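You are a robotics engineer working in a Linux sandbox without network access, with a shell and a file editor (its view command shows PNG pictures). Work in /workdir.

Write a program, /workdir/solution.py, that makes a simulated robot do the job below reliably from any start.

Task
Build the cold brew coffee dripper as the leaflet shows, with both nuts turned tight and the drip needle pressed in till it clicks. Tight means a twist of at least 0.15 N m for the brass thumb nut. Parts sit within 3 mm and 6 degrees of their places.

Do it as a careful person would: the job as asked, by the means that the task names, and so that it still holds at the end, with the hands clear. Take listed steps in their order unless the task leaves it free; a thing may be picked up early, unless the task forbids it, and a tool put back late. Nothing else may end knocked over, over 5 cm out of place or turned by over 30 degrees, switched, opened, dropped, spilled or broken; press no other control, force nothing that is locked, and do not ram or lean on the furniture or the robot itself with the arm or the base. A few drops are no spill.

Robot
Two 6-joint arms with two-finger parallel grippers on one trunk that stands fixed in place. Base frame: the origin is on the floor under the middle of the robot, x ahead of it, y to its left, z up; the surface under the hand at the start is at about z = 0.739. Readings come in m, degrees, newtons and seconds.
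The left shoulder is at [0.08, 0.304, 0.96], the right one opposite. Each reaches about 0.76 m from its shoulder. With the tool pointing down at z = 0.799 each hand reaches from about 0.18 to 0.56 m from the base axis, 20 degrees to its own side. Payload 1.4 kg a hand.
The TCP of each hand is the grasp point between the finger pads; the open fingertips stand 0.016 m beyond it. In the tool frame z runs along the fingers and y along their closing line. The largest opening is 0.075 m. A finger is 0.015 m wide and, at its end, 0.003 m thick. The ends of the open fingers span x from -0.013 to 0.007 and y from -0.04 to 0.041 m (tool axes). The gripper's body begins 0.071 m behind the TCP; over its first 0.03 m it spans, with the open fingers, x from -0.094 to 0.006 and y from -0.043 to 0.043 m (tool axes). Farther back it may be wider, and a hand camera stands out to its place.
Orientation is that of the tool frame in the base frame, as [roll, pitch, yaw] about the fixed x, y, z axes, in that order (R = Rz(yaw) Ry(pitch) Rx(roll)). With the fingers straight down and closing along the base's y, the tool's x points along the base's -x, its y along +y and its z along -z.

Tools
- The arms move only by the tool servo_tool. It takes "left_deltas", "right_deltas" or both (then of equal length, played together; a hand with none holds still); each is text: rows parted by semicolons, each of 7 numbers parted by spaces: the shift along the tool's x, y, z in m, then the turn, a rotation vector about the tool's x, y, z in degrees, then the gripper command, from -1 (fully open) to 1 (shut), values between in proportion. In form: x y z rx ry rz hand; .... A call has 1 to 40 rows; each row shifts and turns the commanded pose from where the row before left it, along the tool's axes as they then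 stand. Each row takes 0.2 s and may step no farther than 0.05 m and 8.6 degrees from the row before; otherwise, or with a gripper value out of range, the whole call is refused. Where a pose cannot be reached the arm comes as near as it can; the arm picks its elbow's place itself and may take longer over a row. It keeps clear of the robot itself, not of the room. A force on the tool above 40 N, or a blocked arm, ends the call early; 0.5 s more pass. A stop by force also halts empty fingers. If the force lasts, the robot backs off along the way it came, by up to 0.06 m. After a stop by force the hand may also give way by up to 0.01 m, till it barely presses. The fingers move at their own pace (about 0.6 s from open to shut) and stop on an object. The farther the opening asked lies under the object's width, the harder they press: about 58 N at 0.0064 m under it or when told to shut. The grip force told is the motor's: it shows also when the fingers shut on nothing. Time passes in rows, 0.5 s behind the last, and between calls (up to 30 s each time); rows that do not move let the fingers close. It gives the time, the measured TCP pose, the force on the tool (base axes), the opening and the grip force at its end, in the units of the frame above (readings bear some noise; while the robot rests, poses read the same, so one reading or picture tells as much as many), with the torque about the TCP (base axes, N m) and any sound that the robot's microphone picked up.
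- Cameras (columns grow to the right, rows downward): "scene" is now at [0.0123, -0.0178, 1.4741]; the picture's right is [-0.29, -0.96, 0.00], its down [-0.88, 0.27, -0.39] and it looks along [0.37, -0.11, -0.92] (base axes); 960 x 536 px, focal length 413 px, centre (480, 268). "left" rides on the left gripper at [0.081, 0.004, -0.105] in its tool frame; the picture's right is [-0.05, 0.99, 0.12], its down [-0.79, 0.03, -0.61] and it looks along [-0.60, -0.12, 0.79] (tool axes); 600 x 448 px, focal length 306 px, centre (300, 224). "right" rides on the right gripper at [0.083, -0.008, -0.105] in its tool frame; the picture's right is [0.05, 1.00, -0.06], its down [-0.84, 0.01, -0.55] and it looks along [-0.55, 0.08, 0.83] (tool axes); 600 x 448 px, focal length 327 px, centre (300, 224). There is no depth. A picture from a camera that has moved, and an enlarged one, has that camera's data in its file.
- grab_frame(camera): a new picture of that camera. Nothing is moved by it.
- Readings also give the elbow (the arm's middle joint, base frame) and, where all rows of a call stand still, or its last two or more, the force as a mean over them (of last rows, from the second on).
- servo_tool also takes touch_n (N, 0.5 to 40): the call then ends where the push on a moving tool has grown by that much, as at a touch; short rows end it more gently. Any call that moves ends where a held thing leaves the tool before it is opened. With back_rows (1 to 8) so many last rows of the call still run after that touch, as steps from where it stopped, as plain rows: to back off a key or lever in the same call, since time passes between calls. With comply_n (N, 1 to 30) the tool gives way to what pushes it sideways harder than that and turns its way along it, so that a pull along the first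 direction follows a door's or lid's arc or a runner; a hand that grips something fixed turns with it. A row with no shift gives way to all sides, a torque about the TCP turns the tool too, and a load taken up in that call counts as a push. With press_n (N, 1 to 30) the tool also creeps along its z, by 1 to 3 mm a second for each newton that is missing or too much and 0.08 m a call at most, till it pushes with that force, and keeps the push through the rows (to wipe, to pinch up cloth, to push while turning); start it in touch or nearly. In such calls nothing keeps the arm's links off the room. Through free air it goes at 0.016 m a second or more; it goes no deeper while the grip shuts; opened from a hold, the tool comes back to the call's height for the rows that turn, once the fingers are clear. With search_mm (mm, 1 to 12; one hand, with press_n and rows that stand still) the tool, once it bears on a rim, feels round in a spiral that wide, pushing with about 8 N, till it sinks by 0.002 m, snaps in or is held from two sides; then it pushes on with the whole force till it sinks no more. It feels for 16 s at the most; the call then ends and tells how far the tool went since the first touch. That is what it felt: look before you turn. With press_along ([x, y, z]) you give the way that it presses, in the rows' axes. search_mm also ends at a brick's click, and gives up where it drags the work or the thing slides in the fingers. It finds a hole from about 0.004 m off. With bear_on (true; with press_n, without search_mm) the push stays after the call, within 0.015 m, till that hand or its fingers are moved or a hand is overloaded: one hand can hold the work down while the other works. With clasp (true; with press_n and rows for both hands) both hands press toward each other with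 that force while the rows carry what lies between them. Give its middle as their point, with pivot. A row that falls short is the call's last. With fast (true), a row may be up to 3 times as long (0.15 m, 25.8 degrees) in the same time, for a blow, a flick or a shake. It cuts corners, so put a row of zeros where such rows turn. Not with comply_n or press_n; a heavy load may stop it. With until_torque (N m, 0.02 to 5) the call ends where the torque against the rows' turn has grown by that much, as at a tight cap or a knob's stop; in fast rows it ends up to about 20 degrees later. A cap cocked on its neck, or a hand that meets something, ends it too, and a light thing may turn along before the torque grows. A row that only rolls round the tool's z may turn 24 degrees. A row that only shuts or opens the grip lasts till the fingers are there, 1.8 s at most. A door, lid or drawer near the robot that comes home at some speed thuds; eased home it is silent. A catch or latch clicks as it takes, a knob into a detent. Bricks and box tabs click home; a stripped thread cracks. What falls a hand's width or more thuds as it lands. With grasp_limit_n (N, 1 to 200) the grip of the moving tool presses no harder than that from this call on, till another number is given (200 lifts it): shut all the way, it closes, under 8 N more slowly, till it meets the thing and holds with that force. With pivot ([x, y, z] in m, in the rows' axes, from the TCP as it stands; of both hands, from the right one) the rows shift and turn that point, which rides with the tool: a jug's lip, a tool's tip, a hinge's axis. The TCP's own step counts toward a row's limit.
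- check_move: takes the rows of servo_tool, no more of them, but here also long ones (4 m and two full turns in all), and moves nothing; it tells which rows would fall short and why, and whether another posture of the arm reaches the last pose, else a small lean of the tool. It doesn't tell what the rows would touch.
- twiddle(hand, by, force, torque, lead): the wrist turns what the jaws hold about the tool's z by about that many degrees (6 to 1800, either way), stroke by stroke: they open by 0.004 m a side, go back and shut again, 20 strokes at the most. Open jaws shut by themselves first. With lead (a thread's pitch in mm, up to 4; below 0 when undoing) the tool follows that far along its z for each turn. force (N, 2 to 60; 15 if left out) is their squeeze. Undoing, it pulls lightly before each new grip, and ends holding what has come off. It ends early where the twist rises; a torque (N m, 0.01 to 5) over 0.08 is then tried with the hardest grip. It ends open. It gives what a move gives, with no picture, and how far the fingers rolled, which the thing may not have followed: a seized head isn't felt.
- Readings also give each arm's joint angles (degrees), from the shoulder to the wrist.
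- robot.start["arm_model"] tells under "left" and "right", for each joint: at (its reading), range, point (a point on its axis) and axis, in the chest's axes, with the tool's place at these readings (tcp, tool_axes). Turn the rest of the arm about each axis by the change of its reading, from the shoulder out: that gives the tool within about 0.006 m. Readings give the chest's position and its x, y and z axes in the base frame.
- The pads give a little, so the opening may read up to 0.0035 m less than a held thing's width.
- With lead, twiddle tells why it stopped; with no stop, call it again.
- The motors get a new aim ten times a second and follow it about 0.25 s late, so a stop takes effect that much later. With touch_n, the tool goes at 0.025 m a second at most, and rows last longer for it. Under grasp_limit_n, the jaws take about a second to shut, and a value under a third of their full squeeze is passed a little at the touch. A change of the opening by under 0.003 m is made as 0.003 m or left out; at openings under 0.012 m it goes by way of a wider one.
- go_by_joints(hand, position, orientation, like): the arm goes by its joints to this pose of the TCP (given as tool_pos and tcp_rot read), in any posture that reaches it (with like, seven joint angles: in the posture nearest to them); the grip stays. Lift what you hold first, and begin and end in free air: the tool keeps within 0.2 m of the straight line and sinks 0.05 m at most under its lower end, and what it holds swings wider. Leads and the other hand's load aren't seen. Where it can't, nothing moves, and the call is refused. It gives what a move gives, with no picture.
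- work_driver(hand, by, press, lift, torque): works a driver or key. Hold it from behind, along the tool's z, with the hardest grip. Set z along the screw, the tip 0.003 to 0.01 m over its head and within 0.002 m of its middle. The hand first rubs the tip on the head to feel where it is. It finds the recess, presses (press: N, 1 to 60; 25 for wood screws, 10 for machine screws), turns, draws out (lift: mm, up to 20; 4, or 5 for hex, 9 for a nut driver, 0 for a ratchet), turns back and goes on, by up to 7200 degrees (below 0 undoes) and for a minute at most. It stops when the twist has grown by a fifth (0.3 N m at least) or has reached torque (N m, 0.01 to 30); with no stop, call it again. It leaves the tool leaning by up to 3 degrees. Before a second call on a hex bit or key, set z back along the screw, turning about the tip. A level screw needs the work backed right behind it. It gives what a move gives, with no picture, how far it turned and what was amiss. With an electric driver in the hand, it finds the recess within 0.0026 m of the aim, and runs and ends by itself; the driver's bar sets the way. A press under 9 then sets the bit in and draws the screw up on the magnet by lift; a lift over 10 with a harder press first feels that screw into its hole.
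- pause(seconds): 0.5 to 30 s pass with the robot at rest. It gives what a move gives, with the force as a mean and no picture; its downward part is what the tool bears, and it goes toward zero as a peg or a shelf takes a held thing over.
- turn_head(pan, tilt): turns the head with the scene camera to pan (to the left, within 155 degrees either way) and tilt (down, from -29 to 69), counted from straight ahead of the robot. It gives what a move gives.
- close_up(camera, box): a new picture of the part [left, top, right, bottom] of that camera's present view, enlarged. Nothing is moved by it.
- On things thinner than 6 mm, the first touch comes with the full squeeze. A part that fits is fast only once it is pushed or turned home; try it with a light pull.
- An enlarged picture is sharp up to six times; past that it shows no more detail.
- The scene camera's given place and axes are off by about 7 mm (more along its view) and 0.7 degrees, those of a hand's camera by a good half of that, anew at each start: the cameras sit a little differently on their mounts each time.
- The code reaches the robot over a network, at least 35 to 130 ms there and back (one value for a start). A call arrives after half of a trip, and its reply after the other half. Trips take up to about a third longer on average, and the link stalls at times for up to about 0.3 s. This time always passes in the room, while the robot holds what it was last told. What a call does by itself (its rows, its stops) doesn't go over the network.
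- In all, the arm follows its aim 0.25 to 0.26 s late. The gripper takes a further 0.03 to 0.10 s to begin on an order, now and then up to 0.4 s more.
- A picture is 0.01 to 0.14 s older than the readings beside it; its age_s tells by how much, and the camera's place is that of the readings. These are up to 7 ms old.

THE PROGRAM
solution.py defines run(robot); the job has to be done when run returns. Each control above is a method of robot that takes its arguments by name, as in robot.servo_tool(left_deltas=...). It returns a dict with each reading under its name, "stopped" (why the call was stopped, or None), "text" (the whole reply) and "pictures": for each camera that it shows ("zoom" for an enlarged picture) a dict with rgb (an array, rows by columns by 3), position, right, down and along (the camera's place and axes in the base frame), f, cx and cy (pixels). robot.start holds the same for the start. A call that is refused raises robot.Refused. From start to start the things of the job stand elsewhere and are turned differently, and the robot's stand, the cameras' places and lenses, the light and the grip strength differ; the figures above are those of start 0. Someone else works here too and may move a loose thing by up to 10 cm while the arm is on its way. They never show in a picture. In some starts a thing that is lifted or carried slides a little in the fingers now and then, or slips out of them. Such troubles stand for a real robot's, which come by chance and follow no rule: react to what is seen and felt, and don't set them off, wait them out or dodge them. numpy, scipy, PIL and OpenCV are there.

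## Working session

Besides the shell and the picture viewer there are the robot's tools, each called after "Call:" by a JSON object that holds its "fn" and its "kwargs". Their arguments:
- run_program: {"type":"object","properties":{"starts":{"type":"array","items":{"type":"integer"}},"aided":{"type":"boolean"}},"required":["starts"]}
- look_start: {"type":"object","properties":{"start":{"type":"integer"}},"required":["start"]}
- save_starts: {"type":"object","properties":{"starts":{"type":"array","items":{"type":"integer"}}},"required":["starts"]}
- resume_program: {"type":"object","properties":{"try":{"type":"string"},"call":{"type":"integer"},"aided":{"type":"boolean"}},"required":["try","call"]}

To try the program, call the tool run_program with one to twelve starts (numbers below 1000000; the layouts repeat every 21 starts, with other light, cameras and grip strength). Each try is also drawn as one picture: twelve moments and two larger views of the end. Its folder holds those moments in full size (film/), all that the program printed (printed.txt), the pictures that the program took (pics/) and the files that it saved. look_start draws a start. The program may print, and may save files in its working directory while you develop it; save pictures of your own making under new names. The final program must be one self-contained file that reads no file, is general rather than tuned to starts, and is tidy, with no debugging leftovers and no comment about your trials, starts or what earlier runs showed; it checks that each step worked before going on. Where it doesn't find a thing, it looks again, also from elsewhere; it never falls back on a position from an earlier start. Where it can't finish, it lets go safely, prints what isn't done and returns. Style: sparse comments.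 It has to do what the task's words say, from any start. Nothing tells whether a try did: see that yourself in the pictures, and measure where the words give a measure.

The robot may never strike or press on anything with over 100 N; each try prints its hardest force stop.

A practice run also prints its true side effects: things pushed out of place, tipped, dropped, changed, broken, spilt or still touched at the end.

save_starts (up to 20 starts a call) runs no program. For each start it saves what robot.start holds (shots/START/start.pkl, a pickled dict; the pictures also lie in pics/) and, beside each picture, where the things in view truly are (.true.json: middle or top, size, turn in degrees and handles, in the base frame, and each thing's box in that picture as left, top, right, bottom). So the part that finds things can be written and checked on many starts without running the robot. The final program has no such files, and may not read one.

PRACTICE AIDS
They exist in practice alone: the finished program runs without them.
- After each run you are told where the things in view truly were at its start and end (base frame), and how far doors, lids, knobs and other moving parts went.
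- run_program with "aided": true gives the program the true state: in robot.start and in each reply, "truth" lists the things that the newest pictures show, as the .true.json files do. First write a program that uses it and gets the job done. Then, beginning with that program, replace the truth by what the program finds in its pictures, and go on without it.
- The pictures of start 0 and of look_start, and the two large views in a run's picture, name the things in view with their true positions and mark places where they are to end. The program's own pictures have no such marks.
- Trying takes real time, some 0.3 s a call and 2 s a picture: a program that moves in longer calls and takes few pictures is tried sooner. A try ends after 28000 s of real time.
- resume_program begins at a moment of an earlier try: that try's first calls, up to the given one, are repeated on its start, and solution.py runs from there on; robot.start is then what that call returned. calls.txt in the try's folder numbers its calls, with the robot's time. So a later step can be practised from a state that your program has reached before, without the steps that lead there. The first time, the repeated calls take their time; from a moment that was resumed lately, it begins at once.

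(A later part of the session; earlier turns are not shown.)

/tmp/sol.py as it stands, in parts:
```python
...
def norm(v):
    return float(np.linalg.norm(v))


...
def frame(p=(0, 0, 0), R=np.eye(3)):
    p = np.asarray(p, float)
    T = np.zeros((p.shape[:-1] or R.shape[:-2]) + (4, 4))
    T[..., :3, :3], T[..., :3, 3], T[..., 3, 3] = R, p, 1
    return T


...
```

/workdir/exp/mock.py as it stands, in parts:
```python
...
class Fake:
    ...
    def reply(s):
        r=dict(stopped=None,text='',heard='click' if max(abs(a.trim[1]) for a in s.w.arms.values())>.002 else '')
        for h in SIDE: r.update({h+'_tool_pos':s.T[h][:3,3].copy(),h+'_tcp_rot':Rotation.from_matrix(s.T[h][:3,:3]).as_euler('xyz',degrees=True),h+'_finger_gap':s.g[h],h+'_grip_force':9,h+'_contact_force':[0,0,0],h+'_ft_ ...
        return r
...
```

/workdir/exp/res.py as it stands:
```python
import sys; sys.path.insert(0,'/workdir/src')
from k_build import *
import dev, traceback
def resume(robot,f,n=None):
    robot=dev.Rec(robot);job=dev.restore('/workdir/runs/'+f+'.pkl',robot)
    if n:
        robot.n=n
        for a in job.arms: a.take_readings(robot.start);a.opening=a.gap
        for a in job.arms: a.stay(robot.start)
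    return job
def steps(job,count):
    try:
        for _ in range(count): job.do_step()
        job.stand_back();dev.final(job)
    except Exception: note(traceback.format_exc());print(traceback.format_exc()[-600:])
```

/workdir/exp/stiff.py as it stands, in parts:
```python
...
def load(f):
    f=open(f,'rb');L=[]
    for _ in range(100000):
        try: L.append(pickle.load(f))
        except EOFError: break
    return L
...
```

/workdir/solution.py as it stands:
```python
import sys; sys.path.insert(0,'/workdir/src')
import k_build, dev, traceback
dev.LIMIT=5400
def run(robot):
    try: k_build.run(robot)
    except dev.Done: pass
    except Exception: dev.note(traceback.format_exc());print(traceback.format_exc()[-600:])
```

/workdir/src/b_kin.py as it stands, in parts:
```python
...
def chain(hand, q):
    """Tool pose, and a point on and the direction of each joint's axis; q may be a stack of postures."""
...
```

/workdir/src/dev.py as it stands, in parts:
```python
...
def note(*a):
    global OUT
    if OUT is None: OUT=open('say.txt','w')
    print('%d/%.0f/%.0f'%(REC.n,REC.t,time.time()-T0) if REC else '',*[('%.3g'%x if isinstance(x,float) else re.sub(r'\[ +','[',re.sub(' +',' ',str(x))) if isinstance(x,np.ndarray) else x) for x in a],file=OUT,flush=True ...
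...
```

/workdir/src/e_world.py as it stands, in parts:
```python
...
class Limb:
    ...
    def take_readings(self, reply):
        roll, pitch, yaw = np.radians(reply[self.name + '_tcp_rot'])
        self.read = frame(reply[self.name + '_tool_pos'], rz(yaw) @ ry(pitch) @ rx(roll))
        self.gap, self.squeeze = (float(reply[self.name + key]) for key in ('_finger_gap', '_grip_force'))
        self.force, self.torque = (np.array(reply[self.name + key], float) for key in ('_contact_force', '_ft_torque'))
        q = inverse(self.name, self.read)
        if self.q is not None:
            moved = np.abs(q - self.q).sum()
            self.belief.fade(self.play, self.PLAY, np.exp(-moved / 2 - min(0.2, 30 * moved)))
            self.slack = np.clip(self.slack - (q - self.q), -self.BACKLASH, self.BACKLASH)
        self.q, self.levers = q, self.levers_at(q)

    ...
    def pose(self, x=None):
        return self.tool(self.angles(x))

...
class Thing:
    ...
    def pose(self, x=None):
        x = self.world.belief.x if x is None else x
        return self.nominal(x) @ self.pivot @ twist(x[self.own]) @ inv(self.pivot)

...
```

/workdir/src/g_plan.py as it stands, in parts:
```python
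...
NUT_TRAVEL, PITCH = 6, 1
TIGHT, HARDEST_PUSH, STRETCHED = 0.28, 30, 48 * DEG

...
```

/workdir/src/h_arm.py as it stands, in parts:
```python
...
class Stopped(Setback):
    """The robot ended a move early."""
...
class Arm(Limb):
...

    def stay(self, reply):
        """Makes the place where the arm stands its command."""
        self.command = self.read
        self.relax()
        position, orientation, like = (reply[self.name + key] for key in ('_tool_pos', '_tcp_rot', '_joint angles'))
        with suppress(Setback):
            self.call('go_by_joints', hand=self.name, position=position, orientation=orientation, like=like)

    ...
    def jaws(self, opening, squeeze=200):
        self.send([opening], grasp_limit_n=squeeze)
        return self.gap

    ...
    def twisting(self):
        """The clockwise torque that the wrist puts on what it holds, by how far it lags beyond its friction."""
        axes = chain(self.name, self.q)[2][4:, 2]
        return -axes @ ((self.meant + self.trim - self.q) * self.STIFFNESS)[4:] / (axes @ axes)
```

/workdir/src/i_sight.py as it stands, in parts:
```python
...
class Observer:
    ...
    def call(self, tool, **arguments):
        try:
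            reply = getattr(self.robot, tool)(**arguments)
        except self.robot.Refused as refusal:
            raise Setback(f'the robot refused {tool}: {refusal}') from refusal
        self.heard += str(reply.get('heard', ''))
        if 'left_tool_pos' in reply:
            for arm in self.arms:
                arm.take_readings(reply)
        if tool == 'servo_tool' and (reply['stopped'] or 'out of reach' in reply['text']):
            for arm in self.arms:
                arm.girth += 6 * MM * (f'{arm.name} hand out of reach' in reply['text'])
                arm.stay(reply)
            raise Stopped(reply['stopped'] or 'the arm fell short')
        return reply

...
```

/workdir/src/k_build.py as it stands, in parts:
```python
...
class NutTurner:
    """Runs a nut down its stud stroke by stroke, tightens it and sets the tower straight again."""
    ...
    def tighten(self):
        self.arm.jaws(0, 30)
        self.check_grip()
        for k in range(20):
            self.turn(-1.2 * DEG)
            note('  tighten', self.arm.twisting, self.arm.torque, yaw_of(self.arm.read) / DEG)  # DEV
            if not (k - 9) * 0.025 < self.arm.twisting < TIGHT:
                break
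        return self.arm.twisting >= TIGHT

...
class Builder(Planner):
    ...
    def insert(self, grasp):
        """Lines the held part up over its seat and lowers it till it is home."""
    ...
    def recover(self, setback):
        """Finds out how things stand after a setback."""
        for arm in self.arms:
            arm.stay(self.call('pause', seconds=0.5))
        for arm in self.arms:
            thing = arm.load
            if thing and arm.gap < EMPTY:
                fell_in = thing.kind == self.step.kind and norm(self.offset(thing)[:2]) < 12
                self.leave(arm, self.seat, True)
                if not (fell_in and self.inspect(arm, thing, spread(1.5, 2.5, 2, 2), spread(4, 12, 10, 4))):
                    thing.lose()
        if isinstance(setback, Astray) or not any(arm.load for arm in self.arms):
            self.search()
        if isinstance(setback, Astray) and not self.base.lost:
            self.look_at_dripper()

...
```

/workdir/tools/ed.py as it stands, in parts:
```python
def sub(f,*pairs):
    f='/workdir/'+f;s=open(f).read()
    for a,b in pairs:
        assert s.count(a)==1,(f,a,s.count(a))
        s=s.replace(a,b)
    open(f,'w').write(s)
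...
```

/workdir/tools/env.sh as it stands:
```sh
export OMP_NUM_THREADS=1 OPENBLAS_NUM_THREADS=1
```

```bash
cd /workdir && cat src/f_find.py
```

```text
from e_world import *


# ---------------------------------------------------------------- finding things

WORK_AREA = np.array([(0.16, -0.85), (0.86, 0.85)])
SYMMETRY = {'base': np.pi, 'shelf': np.pi, 'rack': np.pi, 'rest': np.pi, 'long': np.pi / 2, 'short': np.pi / 2,
            'leaflet': 2 * np.pi}
# Brightness, redness and blueness, as logarithms, and how far they stray.
WALNUT = ((4.13, 0.36, -0.42), (0.33, 0.07, 0.14))
BRASS = ((4.5, 0.33, -0.88), (0.33, 0.1, 0.25))
PINE = ((4.75, 0.2, -0.31), (0.4, 0.07, 0.11))
HUES = {
    'base': ((4.23, 0.0, 0.01), (0.25, 0.06, 0.08)), 'dish': ((3.75, 0.03, -0.02), (0.45, 0.09, 0.1)),
    'cup': ((4.3, 0.28, -0.39), (0.6, 0.08, 0.14)), 'beaker': ((4.97, 0.03, -0.2), (0.22, 0.055, 0.08)),
    'funnel': ((4.95, 0.04, -0.06), (0.5, 0.06, 0.08)), 'filter': ((4.88, 0.04, -0.05), (0.28, 0.06, 0.08)),
    'amber': ((4.53, 0.44, -0.64), (0.26, 0.12, 0.33)), 'flask': ((4.75, -0.1, 0.01), (0.24, 0.1, 0.12)),
    'shelf': ((4.36, 0.31, -0.32), (0.22, 0.07, 0.11)), 'lid': ((4.38, 0.32, -0.29), (0.26, 0.07, 0.11)),
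    'leaflet': ((5.2, 0.05, -0.08), (0.35, 0.06, 0.08)),
    'long': WALNUT, 'short': WALNUT, 'nut': BRASS, 'needle': BRASS, 'rack': PINE, 'rest': PINE,
}
TABLE_HUE, TABLE_STRAY = (5.07, 0.155, -0.27), (0.25, 0.03, 0.05)
# The share of the table's departure from its usual colour that is due to light and camera.
CAST = (0.7, 0.55, 0.35)
# Where parts are stored, and how many mm their foot is over the table there.
STORED = {'long': ('rack', 6), 'short': ('rack', 18.8), 'needle': ('rack', 4.7), 'shelf': ('rest', 16)}
SEARCH_ORDER = ('base', 'leaflet', 'shelf', 'long', 'short', 'rack', 'rest', 'needle', 'lid', 'dish', 'cup', 'funnel',
                'amber', 'flask', 'filter', 'nut', 'beaker')
GLASS = ('beaker', 'amber', 'flask')
CLARITY = {'beaker': 0.75, 'amber': 0.72, 'flask': 0.75, 'funnel': 0.8, 'dish': 0.88}
LEAST_MARK = {'beaker': 0.85, 'flask': 0.88, 'amber': 0.9, 'rest': 0.7, 'rack': 0.85}


def grid_over(area, step):
    x, y = np.meshgrid(*[np.arange(a, b + step / 2, step) for a, b in np.transpose(area)])
    return np.c_[x.ravel(), y.ravel(), np.zeros(x.size)]


def around(p, reach):
    return np.array([p[:2] - reach, p[:2] + reach])


def evenly(rows, count):
    return rows[np.linspace(0, len(rows) - 1, min(count, len(rows))).astype(int)]


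def turns(stance, period, step):
    return [frame(R=rz(a)) @ stance for a in np.linspace(0, period, int(np.ceil(period / step)), endpoint=False)]


def best_run(rows):
    """The sum, row, start and end of the stretch that adds up to most."""
    sums = rows.cumsum(1)
    gains = sums - np.minimum.accumulate(sums, 1)
    row, end = np.unravel_index(gains.argmax(), gains.shape)
    return gains[row, end], row, sums[row, :end + 1].argmin(), end


def toppled(kind, size):
    """The ways in which a part can lie on its side."""
    shape, stances = SHAPES[kind], []
    hull = ConvexHull(shape.corners[:, ::2].round(5))
    for (nx, nz, offset), ends in zip(hull.equations, hull.points[hull.simplices, 1]):
        if nx > 0.9 and np.ptp(ends) > 10 * MM and abs(shape.skin[:, 2].mean() - ends.mean()) < np.ptp(ends) / 2 + 4 * MM:
            R = ry(np.arctan2(nx, -nz))
            stances.append(frame(-size * (R @ shape.middle * (1, 1, 0) + UP * offset), R))
    return stances if shape.height > shape.radius else []


class Finder:
    """Searches one picture for things on the table."""

    def __init__(self, world, picture):
        self.world, self.picture, self.maps, self.lenient = world, picture, {}, False
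        if world.table_edges is None:
            self.find_table()
        ground = self.table_hues()
        self.bare = self.density(picture.hues - ground, (0, 0, 0), TABLE_STRAY)
        glare = np.clip((ground[..., :1] - 5.25) / 0.15, 0, 1) * np.float32((0, 1, 1))
        self.hues = picture.hues - np.float32(CAST) * (1 - glare) * (ground - np.float32(TABLE_HUE))

    def find_table(self):
        """Its sides and far edge are the straight lines across which the picture darkens most."""
        back, found = inv(self.world.camera(self.picture)), []
        for yaw in np.arange(-14, 14.1, 0.5) * DEG:
            total, edges = 0.0, []
            for turn, stretch in ((np.pi / 2, (-0.7, -0.3)), (-np.pi / 2, (0.3, 0.7)), (0, (-0.5, 0.5))):
                out, far = heading(yaw + turn), np.arange(0.35 if turn else 0.85, 1.1, 0.004)
                P = far[:, None, None] * out + np.linspace(*stretch, 40)[:, None] * np.cross(UP, out) + UP * self.world.table
                light = self.lookup(self.picture.hues, apply(back, P))[..., 0]
                drop = np.clip(light[:-3] - light[3:], -0.6, 0.6).mean(1)
                total += drop.max()
                edges.append((*out[:2], -far[np.argmax(drop) + 1]))
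            found.append((total, edges))
        self.world.table_edges = np.array(max(found)[1])

    def table_hues(self):
        """The table's own colour, which changes smoothly over the picture."""
        world, picture = self.world, self.picture
        hues = cv2.resize(picture.hues, (96, 48), interpolation=cv2.INTER_AREA)
        u, v = np.meshgrid(np.arange(96) + 0.5, np.arange(48) + 0.5)
        rays, C = picture.ray(np.c_[u.ravel() / 96, v.ravel() / 48] * picture.size), world.camera(picture)
        P = rays * ((world.table - C[2, 3]) / np.minimum(rays @ C[2, :3], -1e-3))[:, None]
        spots = apply(C, P)
        free = (world.inside_table(spots) > 0.015) & (spots[:, 0] > 0.2) & unhidden(P, world.blockers(picture))
        free = free.reshape(48, 96) | (free.sum() < 30)
        middle = smooth = np.median(hues[free], 0)
        for wide in (2.0, 1.0, 0.6):
            weight = free * np.exp(-0.5 * np.sum(((hues - smooth) / TABLE_STRAY / wide) ** 2, 2))
            blurred = cv2.GaussianBlur(np.dstack([(hues - middle) * weight[..., None], weight]), (0, 0), 6)
            smooth = middle + blurred[..., :3] / (blurred[..., 3:] + 1e-4)
        return cv2.resize(smooth.astype(np.float32), picture.hues.shape[1::-1])

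    def lookup(self, image, P):
        cell = (self.picture.project(P) / 2 + 0.5).astype(np.int32)
        return image[np.clip(cell[..., 1], 0, image.shape[0] - 1), np.clip(cell[..., 0], 0, image.shape[1] - 1)]

    @staticmethod
    def density(hues, hue, stray):
        off = cv2.transform(hues, np.c_[np.eye(3), -np.array(hue)] / np.array(stray)[:, None])
        return np.exp(cv2.transform(off * off, np.full((1, 3), -0.5)))

    def likeness(self, kind):
        if kind not in self.maps:
            own = self.density(self.hues, *HUES[kind])
            self.maps[kind] = own / (own + 3 * self.bare + 0.03)
        return self.maps[kind]

    def uncovered(self, thing):
        """Where in the picture no other known thing and no arm lies."""
        world, picture = self.world, self.picture
        back, free = inv(world.camera(picture)), np.ones(picture.hues.shape[:2], np.uint8)
        for other in world.known([thing]):
            for piece in other.shape.pieces if other.kind != STORED.get(thing.kind, '-')[0] else ():
                corners = apply(back @ other.place(), piece.corners)
                if corners[:, 2].min() > 0.02:
                    hull = cv2.convexHull((picture.project(corners) / 2).round().astype(np.int32))
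                    cv2.polylines(cv2.fillConvexPoly(free, hull, 0), [hull], True, 0, 2)
        for ball in moved_balls(back, np.vstack([arm.balls() for arm in world.arms.values()])):
            if ball[2] > 2.5 * ball[3]:
                cv2.circle(free, (picture.project(ball[:3]) / 2).astype(int).tolist(), int(0.6 * picture.f * ball[3] / ball[2]), 0, -1)
        return free.astype(bool)

    def candidates(self, thing, stances, area, step):
        """Poses at which colours and edges roughly agree with the thing, the best first."""
        world, picture, shape = self.world, self.picture, thing.shape
        C = world.camera(picture)
        back, size = inv(C), scaled(world.size_of(thing.kind))
        likeness = (self.likeness(thing.kind) - 0.25 * (HUES[thing.kind] is not PINE)) * self.free
        spots = grid_over(area, step) + UP * world.table
        spots = spots[world.inside_table(spots) > 0.005]
        probes = evenly(shape.middle + 0.85 * (shape.skin - shape.middle), 24)
        seen = apply(back, spots).astype(np.float32)
        rows = []
        for s, stance in enumerate(stances):
            offsets = (apply(stance @ size, probes) @ back[:3, :3].T).astype(np.float32)
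            k = np.flatnonzero(picture.shows(seen + back[:3, :3] @ stance[:3, 3]))
            k = k[self.lookup(likeness, seen[k, None] + offsets[2::4]).mean(1) > 0]
            tint = self.lookup(likeness, seen[k, None] + offsets).mean(1)
            rows.append(np.c_[k, np.full(len(k), s), tint][tint > 0.02])
        rows = np.vstack(rows)
        rows = rows[np.argsort(-rows[:, 2])[:12000]]
        k, s = rows[:, :2].astype(int).T
        cells = np.unique(np.c_[s, np.round(spots[k, :2] / 0.12)], axis=0, return_inverse=True)[1].ravel()
        scores = 0.3 * rows[:, 2]
        for cell in np.unique(cells):
            members = np.flatnonzero(cells == cell)
            stance, at = stances[s[members[0]]] @ size, seen[k[members]]
            eye = apply(np.linalg.inv(shifted(stance, spots[k[members]].mean(0))), C[:3, 3])
            edges = evenly(shape.edges(eye), 170)
            edges = edges[~shape.hides(edges[:, :3], eye)]
            offsets = apply(stance, edges[:, :3]) @ back[:3, :3].T
            P = at.mean(0) + offsets
            along = picture.project(P + 1e-4 * edges[:, 3:] @ (back @ stance)[:3, :3].T) - picture.project(P)
            level = int(np.clip(np.round(np.log2(0.6 * step * picture.f / at[0, 2])), 0, 4))
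            P = at[:, None] + offsets.astype(np.float32)
            strength = picture.strength(picture.project(P), along[:, ::-1] * (1, -1), level) - 0.2
            shown = picture.shows(P) * self.lookup(self.free, P) / max(len(edges), 1)
            scores[members] = (scores[members] + np.sum(strength * shown, 1)) / (0.4 + 0.6 * shown.sum(1))
        middles = spots[k] + np.array([apply(T @ size, shape.middle) for T in stances])[s]
        while len(scores) and scores.max() > 0:
            best = np.argmax(scores)
            yield shifted(stances[s[best]], spots[k[best]])
            scores[np.linalg.norm(middles - middles[best], axis=1) < max(2.5 * step, min(0.6 * shape.radius, 0.018))] = -1

    def upright(self, kind, stored=False):
        stance = frame(UP * STORED[kind][1] * MM * (1 if kind == 'shelf' else self.world.scale)) if stored else frame()
        return turns(stance, SYMMETRY[kind], 7 * MM / (SHAPES[kind].radius + 0.015)) if kind in SYMMETRY else [stance]

    def lying(self, thing):
        stances = toppled(thing.kind, self.world.scale) if thing.astray else []
        return [turns(T, 2 * np.pi, 7 * MM / (thing.shape.reach + 0.015)) for T in stances]

    def mark(self, thing):
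        """Fits the thing. Its mark counts edges and colour where nothing else explains them."""
        fit = self.world.fit([self.picture], [thing])
        A = fit.model(fit.x)[0, 0]
        support = np.concatenate([[]] + [t.support[self.lookup(self.free, apply(A, t.edges[:, :3]))] for t in fit.traces])
        P = apply(A, thing.shape.middle + 0.9 * (evenly(thing.shape.skin, 150) - thing.shape.middle))
        shown = self.picture.shows(P) & self.lookup(self.free, P)
        tint = 0.6 if HUES[thing.kind] is PINE else self.lookup(self.likeness(thing.kind), P[shown]).sum() / (shown.sum() + 1)
        fit.marks = support.sum() / (len(support) + 1e-9), shown.mean(), tint  # DEV
        fit.shown = shown.mean()
        return support.sum() / (len(support) + 6) + 0.5 * min(tint, 0.7) - 0.6 * max(0, 0.45 - fit.shown), fit

    def lay(self, thing, T, sigma):
        """Lays the thing so that it keeps its place in the picture, whatever is learnt about the camera later."""
        def place(x):
            moved = world.camera(self.picture, x) @ back
            eye, spot = apply(moved, [camera[:3, 3], middle])
            spot += (spot - eye) * (middle[2] + x[TABLE] - world.table - spot[2]) / (spot - eye)[2]
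            return np.r_[spot[:2], yaw_of(moved)]

        thing.lay(T, sigma)
        world, camera, middle = self.world, self.world.camera(self.picture), thing.middle
        back = inv(camera)
        world.belief.tie(thing.own[[0, 1, 5]], place, world.bearing_on(self.picture))

    def readings(self, thing, T, sigma):
        """The poses for which a rough match at T may stand, each with its spread and its handicap."""
        world, lying = self.world, T[2, 2] < 0.5
        if thing.kind in ('long', 'short') and not lying:
            rack, ray = world.one('rack'), apply(T, thing.shape.middle) - world.camera(self.picture)[:3, 3]
            for height in (STORED[thing.kind][1] * MM * world.scale, 0):
                T = shifted(T, ray * (world.table + height - T[2, 3]) / ray[2])
                in_rack = rack.lost or rack.shape.distance(apply(inv(rack.pose()), [T[:3, 3]]))[0] < 0.01
                yield T, sigma, 0.08 * (in_rack != bool(height))
        else:
            yield T, sigma, 0.03 * lying
        if thing.kind == 'shelf' or lying:
            yield T, sigma + spread(2, 3, 6, 0), 0.04 + 0.06 * lying

    def rate(self, thing, T, sigma, handicap):
        self.lay(thing, T, sigma)
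        mark, fit = self.mark(thing)
        return mark - handicap, fit, T, sigma

    def find(self, thing, *families, area=WORK_AREA, step=4 * MM):
        """Lays the thing where and in the stance in which the picture shows it best and gives its mark, or has it lost."""
        thing.local, self.free = None, self.uncovered(thing)
        rated, least = [(0.0, None, None, None)], LEAST_MARK.get(thing.kind, 1.0) - 0.12 * self.lenient
        for stances in families:
            sigma = spread(0.6 * step / MM, 0.8 if thing.kind == 'shelf' else 0.2, 2 * (thing.kind == 'needle'), 4 * (len(stances) > 1))
            for k, T in zip(range(10 if self.lenient else 4), self.candidates(thing, stances, area, step)):
                rated += [self.rate(thing, *reading) for reading in self.readings(thing, T, sigma)]
                if k and max(r[0] for r in rated) > least + 0.1:
                    break
            if max(r[0] for r in rated) > least + 0.1 * thing.astray:
                break
        mark, fit, T, sigma = max(rated, key=lambda r: r[0])
        note('find', thing.kind, *['%.2f (%.2f %.2f %.2f) %s%s' % (m, *f.marks, (P[:2, 3] * 1000).round(), ' lying' * bool(P[2, 2] < .5)) for m, f, P, _ in sorted(rated[1:], key=lambda r: -r[0])[:4]])  # DEV
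        thing.marks = (mark, *fit.marks) if fit else (0, 0, 0, 0)  # DEV
        if mark < least:
            thing.local = None
            return 0
        self.lay(thing, T, sigma)
        if thing.kind in FITTINGS:
            T = self.world.camera(self.picture) @ fit.model(fit.x)[0, 0]
            self.lay(thing, frame((*T[:2, 3], self.world.table), rz(yaw_of(T))), spread(2, 0, 0, 1))
        else:
            self.world.accept(fit)
        return mark

    def find_leaflet(self, leaflet):
        """Its foot is the straight line where paper begins, and it reaches as far aside as the paper over that line."""
        world, back, found = self.world, inv(self.world.camera(self.picture)), []
        aside, far = np.arange(-0.7, 0.7, 0.005)[:, None], np.arange(0.45, 1, 0.003)[:, None, None]
        for yaw in np.arange(-30, 30.1, 0.5) * DEG:
            P = far * heading(yaw) + aside * heading(yaw + np.pi / 2) + UP * world.table
            paper = self.lookup(self.likeness('leaflet'), apply(back, P))
            onset = (paper[3:-1] + paper[4:] - paper[:-4] - paper[1:-3]) / 2 * (world.inside_table(P[2:-2]) > 0.04)
            gain, row, _, _ = best_run(onset - 0.2)
            found.append((gain, yaw, P[row + 2]))
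        gain, yaw, foot = max(found)
        sheet = foot + np.linspace(0.01, 0.16, 30)[:, None, None] * (rz(yaw) @ ry(30 * DEG) @ UP)
        paper = np.percentile(self.lookup(self.likeness('leaflet'), apply(back, sheet)), [70], axis=0)
        _, _, a, b = best_run(paper - 0.45)
        if gain > 20:
            world.own_sizes['leaflet'] = np.clip(norm(foot[b] - foot[a]) / 0.44, 0.85, 1.15)
            self.lay(leaflet, frame((foot[a] + foot[b]) / 2, rz(yaw)), np.zeros(6))

    def find_base(self, base):
        """The base also tells the size of all parts. If it was moved, it keeps its ends."""
        first = np.eye(4) if base.last is None else frame(R=rz(yaw_of(base.last) - np.pi / 2))
        if self.find(base, [first @ T for T in self.upright('base')], step=8 * MM):
            self.world.accept(self.world.fit([self.picture], [base]))

    def stored(self, *kinds):
        """Where loose things of these kinds stand off the table."""
        spots = [t.position for t in self.world.loose() if t.kind in kinds and t.pose()[2, 2] > 0.5]
        return np.array([p * (1, 1, 0) for p in spots if p[2] > self.world.table + 3 * MM])

    def find_rack(self, rack):
        spots = self.stored('long', 'short')
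        if len(spots) > 1:
            way = np.linalg.svd(spots - spots.mean(0))[2][0]
            stances = [frame(R=rz(np.arctan2(way[1], way[0]) + a * DEG)) for a in (-1, 1)]
            self.find(rack, stances, area=around(spots.mean(0), 0.05))
        elif rack.last is not None:
            self.find(rack, self.upright('rack'), area=around(rack.last[:3, 3], 0.12), step=6 * MM)

    def find_rest(self, rest):
        def mark_at(size):
            self.world.own_sizes['rest'] = size
            return self.find(rest, self.upright('rest'), area=around(spots.mean(0), 0.09))

        spots = self.stored('shelf')
        if len(spots):
            mark_at(max((0.95, 1.0, 1.05), key=mark_at))

    def find_needle(self, needle):
        rack = self.world.one('rack')
        if rack.lost or not self.find(needle, self.upright('needle', True), area=around(rack.position, 0.12), step=2 * MM):
            self.find(needle, *self.lying(needle), step=3 * MM)

    def find_shelf(self, shelf):
        if self.lenient:
            askew = [frame(UP * 0.011, rx(a * DEG)) for a in (-18, 0, 18)]
            self.find(shelf, [T for stance in askew for T in turns(stance, np.pi, 5 * DEG)], step=6 * MM)
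        else:
            self.find_part(shelf)

    def find_part(self, thing):
        families = [self.upright(thing.kind, stored) for stored in dict.fromkeys([thing.kind in STORED, False])]
        self.find(thing, *families, *self.lying(thing))

    def find_lost(self, lenient=False, kinds=SEARCH_ORDER):
        self.lenient = lenient
        for thing in sorted(self.world.all(*kinds), key=lambda t: SEARCH_ORDER.index(t.kind)):
            if thing.local is None:
                getattr(self, 'find_' + thing.kind, self.find_part)(thing)

    def review(self):
        """Looks for what is lost and for what no longer shows where it was."""
        gone = []
        for thing in [t for t in self.world.loose() if t.kind != 'leaflet']:
            self.free = self.uncovered(thing)
            mark, fit = self.mark(thing)
            note('review', thing.kind, mark, fit.shown)  # DEV
            gone += [thing] * bool(fit.shown > 0.5 and mark < LEAST_MARK.get(thing.kind, 1.0) - 0.2)
        for thing in gone:
            thing.lose()
        self.find_lost()
        for thing in gone:
            if thing.lost:
                thing.lay(thing.last, spread(2, 0, 0, 1))
```

```bash
cd /workdir && . tools/env.sh && python - <<'E'
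import sys; sys.path.insert(0,'tools')
from ed import sub
sub('src/e_world.py',("""        roll, pitch, yaw = np.radians(reply[self.name + '_tcp_rot'])
        self.read = frame(reply[self.name + '_tool_pos'], rz(yaw) @ ry(pitch) @ rx(roll))
""","""        self.told = [reply[self.name + key] for key in ('_tool_pos', '_tcp_rot', '_joint angles')]
        roll, pitch, yaw = np.radians(self.told[1])
        self.read = frame(self.told[0], rz(yaw) @ ry(pitch) @ rx(roll))
"""))
sub('src/h_arm.py',("""    def stay(self, reply):""","""    def stay(self):"""),
("""        position, orientation, like = (reply[self.name + key] for key in ('_tool_pos', '_tcp_rot', '_joint angles'))
""","""        position, orientation, like = self.told
"""),('''        """The clockwise torque that the wrist puts on what it holds, by how far it lags beyond its friction."""
        axes = chain(self.name, self.q)[2][4:, 2]
        return -axes @ ((self.meant + self.trim - self.q) * self.STIFFNESS)[4:] / (axes @ axes)
''','''        """The clockwise torque on what is held: the mean of what the wrist's lag and the motors tell beyond friction."""
        axes = chain(self.name, self.q)[2][4:, 2]
        by_lag = -axes @ ((self.meant + self.trim - self.q) * self.STIFFNESS)[4:] / (axes @ axes)
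        return (by_lag + self.torque[2] - self.FRICTION[5] * self.STIFFNESS[5]) / 2
'''))
sub('src/i_sight.py',("arm.stay(reply)","arm.stay()"))
sub('src/k_build.py',("""        for arm in self.arms:
            arm.stay(self.call('pause', seconds=0.5))
""","""        self.call('pause', seconds=0.5)
        for arm in self.arms:
            arm.stay()
"""),("self.arm.jaws(0, 30)","self.arm.jaws(0, 40)"))
sub('src/g_plan.py',("TIGHT, HARDEST_PUSH, STRETCHED = 0.28,","TIGHT, HARDEST_PUSH, STRETCHED = 0.27,"))
sub('exp/res.py',("a.stay(robot.start)","a.stay()"))
E
grep -h 'held thing left' runs/0*/say.txt | cut -c1-90
cat > exp/slips.py <<'E'
import sys,pickle,glob,numpy as np
for fn in sorted(glob.glob('runs/0*/log.pkl')):
    f=open(fn,'rb');prev=[]
    while True:
        try: n,name,kw,d=pickle.load(f)
        except Exception: break
        if d.get('stopped') and 'left the tool' in d['stopped'] and not kw.get('fast'):
            h='left' if 'left_deltas' in kw else 'right'
            print(fn[5:-8],n,d['stopped'][:25],'rows',kw[h+'_deltas'].count(';')+1,'t',[p['time_s'] for p in prev[-3:]],d['time_s'],'pos',[p[h+'_tool_pos'] for p in prev[-2:]],d[h+'_tool_pos'],'gap',prev[-1][h+'_finger_gap'],d[h+'_finger_gap'],d.get('heard'))
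        if 'left_tool_pos' in d: prev.append(d)
E
python exp/slips.py
```

```text
STOP stopped in row 7 (left hand): the held thing left the tool; the commanded pose is now
STOP stopped in row 3 (right hand): the held thing left the tool; the commanded pose is no
179/219 STOP stopped in row 6 (right hand): the held thing left the tool; the commanded po
410/705/975 STOP stopped in row 15 (right hand): the held thing left the tool; the command
h_arm.Setback: the right arm was stopped: stopped in row 15 (right hand): the held thing l
429/670/735 STOP stopped in row 7 (right hand): the held thing left the tool; the commande
h_arm.Stopped: stopped in row 7 (right hand): the held thing left the tool; the commanded 
391/587/875 STOP stopped in row 8 (right hand): the held thing left the tool; the commande
392/588/876 SETBACK Stopped('stopped in row 8 (right hand): the held thing left the tool; 
626/1044/2164 STOP stopped in row 8 (left hand): the held thing left the tool; the command
627/1044/2164 SETBACK Stopped('stopped in row 8 (left hand): the held thing left the tool;
393/642/1095 STOP stopped in row 9 (left hand): the held thing left the tool; the commande
217/316/449 STOP stopped in row 6 (left hand): the held thing left the tool; the commanded
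218/317/450 SETBACK Stopped('stopped in row 6 (left hand): the held thing left the tool; t
536/778/1742 STOP stopped in row 19 (right hand): the held thing left the tool; the comman
595/868/2069 STOP stopped in row 19 (right hand): the held thing left the tool; the comman
836/1234/3325 STOP stopped in row 14 (right hand): the held thing left the tool; the comma
978/1418/3777 STOP stopped in row 14 (right hand): the held thing left the tool; the comma
429/672/1321 STOP stopped in row 6 (left hand): the held thing left the tool; the commande
431/674/1322 SETBACK Stopped('stopped in row 6 (left hand): the held thing left the tool; 
008_start0 73 stopped in row 7 (left ha rows 7 t [97.7, 99.6, 102.2] 104.9 pos [[0.3542, 0.1184, 0.9512], [0.5699, 0.105, 0.9794]] [0.6454, 0.0695, 0.8556] gap 0.0197 0.0 None
009_start0 140 stopped in row 3 (right h rows 6 t [215.0, 216.8, 218.6] 220.2 pos [[0.3217, -0.0516, 0.7845], [0.3211, -0.0504, 0.7899]] [0.3129, -0.0486, 0.7974] gap 0.0289 0.0 None
014_start0 179 stopped in row 6 (right h rows 20 t [213.5, 215.3, 216.7] 219.3 pos [[0.5918, -0.0476, 0.7665], [0.5908, -0.0492, 0.7784]] [0.5389, -0.0838, 0.8576] gap 0.0512 0.0197 None
024_start2 410 stopped in row 15 (right  rows 22 t [694.3, 695.5, 700.4] 705.1 pos [[0.3492, -0.0071, 1.0113], [0.3605, -0.0195, 1.01]] [0.3478, -0.0132, 1.0179] gap 0.0345 0.0 None
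027_start2 429 stopped in row 7 (right h rows 32 t [664.4, 665.4, 666.8] 669.6 pos [[0.285, -0.4848, 0.7773], [0.2856, -0.4856, 0.7946]] [0.3989, -0.4218, 0.8361] gap 0.0234 0.0 None
033_start220 391 stopped in row 8 (right h rows 19 t [582.0, 583.0, 584.5] 587.4 pos [[0.5479, -0.1825, 0.7633], [0.5468, -0.1824, 0.7797]] [0.5709, -0.0463, 0.89] gap 0.0215 0.0 None
034_start223 626 stopped in row 8 (left ha rows 25 t [1037.5, 1039.0, 1040.4] 1043.5 pos [[0.4777, 0.3958, 0.7718], [0.4782, 0.3965, 0.7876]] [0.4909, 0.2585, 0.91] gap 0.0554 0.0 thud
038_start321 217 stopped in row 6 (left ha rows 26 t [310.6, 312.1, 313.5] 316.2 pos [[0.7069, 0.4731, 0.8188], [0.7046, 0.4717, 0.8321]] [0.6668, 0.3845, 0.9315] gap 0.0556 0.0 None
040_start323 429 stopped in row 6 (left ha rows 21 t [667.2, 668.2, 669.6] 672.2 pos [[0.4217, 0.0894, 0.7721], [0.4202, 0.0912, 0.7871]] [0.3956, 0.1133, 0.8749] gap 0.0257 0.0 None
```

```bash
cd /workdir && . tools/env.sh && cat > exp/drop.py <<'E'
import sys; sys.path.insert(0,'/workdir/src')
import k_build, dev, traceback
from k_build import *
dev.LIMIT=3300
KINDS_P={'cup':.15,'beaker':.4,'funnel':.3,'long':.3,'shelf':.3,'amber':.4,'filter':.5,'dish':.3,'short':.3,'nut':.25,'flask':.4,'needle':.6,'lid':.4}
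def install(robot,chance=KINDS_P,nuts=False):
    rng=np.random.default_rng(int(abs(robot.start['left_tool_pos'][0])*1e4)+int(robot.start['pictures']['scene']['f']*100))
    travel,pick=Arm.travel,Builder.pick;state={'due':None,'done':set()}
    def new_pick(job,thing,grasp):
        pick(job,thing,grasp);k=len(job.built)
        if k not in state['done']:
            state['done'].add(k)
            if rng.random()<chance.get(thing.kind,0): state['due']=grasp.arm
    def new_travel(arm,path):
        if state['due'] is not arm or not arm.load: return travel(arm,path)
        state['due']=None;call=arm.call;key=arm.name+'_deltas'
        def hook(tool,**kw):
            rows=[r.split() for r in kw[key].split(';')];far=np.cumsum([norm(np.array(r[:3],float)) for r in rows])
            k=min(int(np.searchsorted(far,rng.uniform(.07,.13))),len(rows)-2)
            for r in rows[k:]: r[6]='%.3f'%max(-1,1-2*(arm.gap+.012)/OPEN)
            arm.call=call
            call(tool,**{key:'; '.join(' '.join(r) for r in rows[:k+2])})
            call(tool,**{key:'0 0 0 0 0 0 1'})
            note('SETBACK forced drop',arm.load.kind,arm.pose()[:3,3],arm.gap)
            for a in arm.load.world.arms.values(): a.stay()
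            raise Stopped('dropped')
        arm.call=hook
        try: travel(arm,path)
        finally: arm.call=call
    Arm.travel,Builder.pick=new_travel,new_pick
    if not nuts: NutTurner.run=lambda s:None
def run(robot):
    install(robot)
    try: k_build.run(robot)
    except dev.Done: pass
    except Exception: dev.note(traceback.format_exc());print(traceback.format_exc()[-600:])
E
cp exp/drop.py solution.py && python -c "import solution" && timeout 100 python exp/mock.py 0 1 | head; python -c "
for l in (0,1,2,3,5,6,8,9,10,11,12,14,15,17,18,20): print(l,420+l,end='; ')"
```

```text
0 built 17 sim 721 calls 327 cpu 17 
1 built 17 sim 810 calls 370 cpu 24 
       plan funnel inf
       plan short 7.75 left [-6. 39. 106. -21. 21. 14.] lean 58 58 [0. 0. 1. 0.3 -0.07 0.74]
0 420; 1 421; 2 422; 3 423; 5 425; 6 426; 8 428; 9 429; 10 430; 11 431; 12 432; 14 434; 15 435; 17 437; 18 438; 20 440; 
```

Call:
{"fn": "run_program", "kwargs": {"starts": [420,422,423,429], "aided": true}}

```text
start 420: the program ran to its end; ended at 942 s after 621 calls; force stops 0; side effects: none; picture: runs/041_start420/film.png
truly, at the start (base frame, m): dripper base middle [0.34, -0.094, 0.751], turned 158.0 degrees; long post middle [0.594, 0.16, 0.817], turned 37.0 degrees; short post middle [0.621, 0.126, 0.799], turned -153.0 degrees; long post middle [0.568, 0.194, 0.817], turned 132.0 degrees; short post middle [0.647, 0.091, 0.799], turned -153.0 degrees; dripper shelf middle [0.404, -0.267, 0.759], turned 22.0 degrees; dripper shelf middle [0.417, -0.369, 0.759], turned 7.0 degrees; cork cup middle [0.363, 0.232, 0.754], turned 92.0 degrees; coffee beaker middle [0.513, -0.195, 0.778], turned -154.0 degrees; beaker funnel middle [0.596, -0.047,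 0.749], turned 152.0 degrees; amber grounds glass middle [0.333, 0.144, 0.768], turned -126.0 degrees; steel filter middle [0.245, -0.319, 0.762], turned -57.0 degrees; shower dish middle [0.278, -0.606, 0.747], turned -30.0 degrees; blue water flask middle [0.511, -0.013, 0.775], turned -23.0 degrees; flask lid middle [0.289, 0.312, 0.746], turned 169.0 degrees; brass thumb nut middle [0.389, -0.533, 0.746], turned 91.0 degrees
truly, at the end (base frame, m): dripper base middle [0.34, -0.094, 0.751], turned 158.0 degrees; short post middle [0.278, -0.068, 0.925], turned -113.0 degrees; long post middle [0.278, -0.069, 0.823], turned 157.0 degrees; dripper shelf middle [0.34, -0.094, 0.953], turned -22.0 degrees; dripper shelf middle [0.341, -0.094, 0.879], turned -22.0 degrees; cork cup middle [0.34, -0.094, 0.765], turned 24.0 degrees; coffee beaker middle [0.34, -0.094, 0.793], turned -132.0 degrees; shower dish middle [0.341, -0.093, 0.919], turned 60.0 degrees; blue water flask middle [0.34, -0.094, 0.973], turned 34.0 degrees; flask lid middle [0.34, -0.094, 1.011], turned 136.0 degrees; brass thumb nut middle [0.403, -0.12, 0.971], turned 154.0 degrees; brass thumb nut middle [0.278, -0.068, 0.971], turned -94.0 degrees; drip needle middle [0.34, -0.094, 0.988], turned 170.0 degrees; shelf rest middle [0.422, -0.338, 0.746], turned 4.0 degrees
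The dripper is built.

start 422: the program ran to its end; ended at 807 s after 548 calls; force stops 0; side effects: ct short1 is still touched; ct shelf0 was dropped, not set down; picture: runs/041_start422/film.png
truly, at the start (base frame, m): dripper base middle [0.36, 0.052, 0.757], turned -87.0 degrees; long post middle [0.605, 0.218, 0.829], turned 86.0 degrees; short post middle [0.608, 0.171, 0.809], turned -4.0 degrees; short post middle [0.612, 0.124, 0.809], turned 6.0 degrees; dripper shelf middle [0.358, -0.154, 0.766], turned -166.0 degrees; dripper shelf middle [0.379, -0.271, 0.766], turned -161.0 degrees; cork cup middle [0.558, -0.26, 0.76], turned -155.0 degrees; coffee beaker middle [0.438, 0.294, 0.787], turned 84.0 degrees; beaker funnel middle [0.558, -0.421, 0.755], turned -98.0 degrees; amber grounds glass middle [0.333, 0.206, 0.776], turned -107.0 degrees; steel filter middle [0.551, 0.413, 0.769], turned -80.0 degrees; shower dish middle [0.537, 0.046, 0.753], turned 113.0 degrees; blue water flask middle [0.516, -0.147, 0.783], turned -97.0 degrees; flask lid middle [0.327, 0.409, 0.752], turned -162.0 degrees; brass thumb nut middle [0.407, -0.47, 0.752], turned -122.0 degrees; brass thumb nut middle [0.288, -0.475, 0.752], turned 114.0 degrees
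truly, at the end (base frame, m): dripper base middle [0.36, 0.052, 0.757], turned -87.0 degrees; long post middle [0.356, 0.125, 0.836], turned 93.0 degrees; short post middle [0.363, -0.022, 0.948], turned -87.0 degrees; long post middle [0.363, -0.022, 0.836], turned -177.0 degrees; short post middle [0.355, 0.123, 0.961], turned 93.0 degrees; dripper shelf middle [0.367, -0.128, 0.761], turned -176.0 degrees; dripper shelf middle [0.36, 0.051, 0.897], turned -87.0 degrees; cork cup middle [0.36, 0.052, 0.772], turned -112.0 degrees; coffee beaker middle [0.36, 0.052, 0.803], turned 45.0 degrees; beaker funnel middle [0.36, 0.052, 0.85], turned -35.0 degrees; amber grounds glass middle [0.36, 0.052, 0.906], turned 158.0 degrees; steel filter middle [0.36, 0.052, 0.903], turned -132.0 degrees; shower dish middle [0.36, 0.053, 0.941], turned 117.0 degrees; blue water flask middle [0.516, -0.147, 0.783], turned -97.0 degrees; flask lid middle [0.327, 0.409, 0.752], turned -162.0 degrees; brass thumb nut middle [0.407, -0.47, 0.752], turned -122.0 degrees

start 423: the program ran to its end; ended at 1170 s after 776 calls; force stops 0; side effects: ct nut1 on the floor; picture: runs/041_start423/film.png
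truly, at the start (base frame, m): dripper base middle [0.414, 0.225, 0.752], turned -99.0 degrees; long post middle [0.571, 0.521, 0.818], turned 96.0 degrees; short post middle [0.574, 0.478, 0.8], turned 180.0 degrees; long post middle [0.568, 0.564, 0.818], turned -167.0 degrees; short post middle [0.578, 0.435, 0.8], turned 84.0 degrees; dripper shelf middle [0.437, 0.076, 0.76], turned 154.0 degrees; dripper shelf middle [0.433, -0.058, 0.76], turned 0.0 degrees; cork cup middle [0.261, 0.57, 0.755], turned 171.0 degrees; coffee beaker middle [0.393, 0.367, 0.78], turned 24.0 degrees; beaker funnel middle [0.643, -0.036, 0.751], turned 33.0 degrees; amber grounds glass middle [0.452, 0.402, 0.769], turned 154.0 degrees; steel filter middle [0.582, 0.275, 0.763], turned -39.0 degrees; shower dish middle [0.339, 0.52, 0.748], turned 106.0 degrees; blue water flask middle [0.592, 0.18, 0.776], turned 140.0 degrees; flask lid middle [0.566, -0.245, 0.747], turned -30.0 degrees; brass thumb nut middle [0.28, -0.034, 0.748], turned -11.0 degrees
truly, at the end (base frame, m): dripper base middle [0.414, 0.225, 0.752], turned -99.0 degrees; long post middle [0.404, 0.159, 0.825], turned 82.0 degrees; short post middle [0.29, 0.432, 0.78], turned -164.0 degrees; long post middle [0.424, 0.292, 0.825], turned 171.0 degrees; short post middle [0.294, 0.362, 0.75], turned 166.0 degrees; dripper shelf middle [0.312, 0.365, 0.779], turned 126.0 degrees; dripper shelf middle [0.414, 0.225, 0.88], turned 82.0 degrees; cork cup middle [0.414, 0.226, 0.766], turned 109.0 degrees; coffee beaker middle [0.414, 0.226, 0.795], turned -2.0 degrees; beaker funnel middle [0.414, 0.226, 0.838], turned 54.0 degrees; amber grounds glass middle [0.414, 0.226, 0.888], turned 26.0 degrees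; steel filter middle [0.414, 0.226, 0.886], turned -26.0 degrees; shower dish middle [0.415, 0.226, 0.921], turned 12.0 degrees; blue water flask middle [0.592, 0.18, 0.776], turned 140.0 degrees; flask lid middle [0.566, -0.245, 0.747], turned -30.0 degrees; drip needle middle [0.558, 0.608, 0.791], turned -175.0 degrees

start 429: the program ran to its end; ended at 114 s after 99 calls; force stops 0; side effects: the hand isn't clear of ct cork; picture: runs/041_start429/film.png
truly, at the start (base frame, m): dripper base middle [0.489, 0.151, 0.761], turned 175.0 degrees; long post middle [0.564, 0.423, 0.836], turned 88.0 degrees; short post middle [0.563, 0.375, 0.815], turned -81.0 degrees; long post middle [0.566, 0.472, 0.836], turned -94.0 degrees; short post middle [0.562, 0.326, 0.815], turned -81.0 degrees; dripper shelf middle [0.477, -0.018, 0.768], turned 6.0 degrees; dripper shelf middle [0.48, -0.117, 0.764], turned -2.0 degrees; cork cup middle [0.222, 0.352, 0.764], turned 135.0 degrees; coffee beaker middle [0.39, 0.458, 0.792], turned 79.0 degrees; beaker funnel middle [0.43, 0.355, 0.759], turned -41.0 degrees; amber grounds glass middle [0.627, -0.283, 0.781], turned -32.0 degrees; steel filter middle [0.449, 0.67, 0.774], turned 156.0 degrees; shower dish middle [0.321, -0.025, 0.757], turned -112.0 degrees; blue water flask middle [0.309, 0.298, 0.788], turned -23.0 degrees; flask lid middle [0.267, 0.523, 0.756], turned -157.0 degrees; brass thumb nut middle [0.617, -0.14, 0.756], turned -92.0 degrees
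truly, at the end (base frame, m): dripper base middle [0.489, 0.151, 0.761], turned 175.0 degrees; long post middle [0.564, 0.423, 0.836], turned 88.0 degrees; short post middle [0.563, 0.375, 0.815], turned -81.0 degrees; long post middle [0.566, 0.472, 0.836], turned -94.0 degrees; short post middle [0.562, 0.326, 0.815], turned -81.0 degrees; dripper shelf middle [0.477, -0.018, 0.768], turned 6.0 degrees; dripper shelf middle [0.48, -0.117, 0.764], turned -2.0 degrees; cork cup middle [0.222, 0.352, 0.764], turned 135.0 degrees; coffee beaker middle [0.39, 0.458, 0.792], turned 79.0 degrees; beaker funnel middle [0.43, 0.355, 0.759], turned -41.0 degrees; amber grounds glass middle [0.627, -0.283, 0.781], turned -32.0 degrees; steel filter middle [0.449, 0.67, 0.774], turned 156.0 degrees; shower dish middle [0.321, -0.025, 0.757], turned -112.0 degrees; blue water flask middle [0.309, 0.298, 0.788], turned -23.0 degrees; flask lid middle [0.267, 0.523, 0.756], turned -157.0 degrees; brass thumb nut middle [0.617, -0.14, 0.756], turned -92.0 degrees
```

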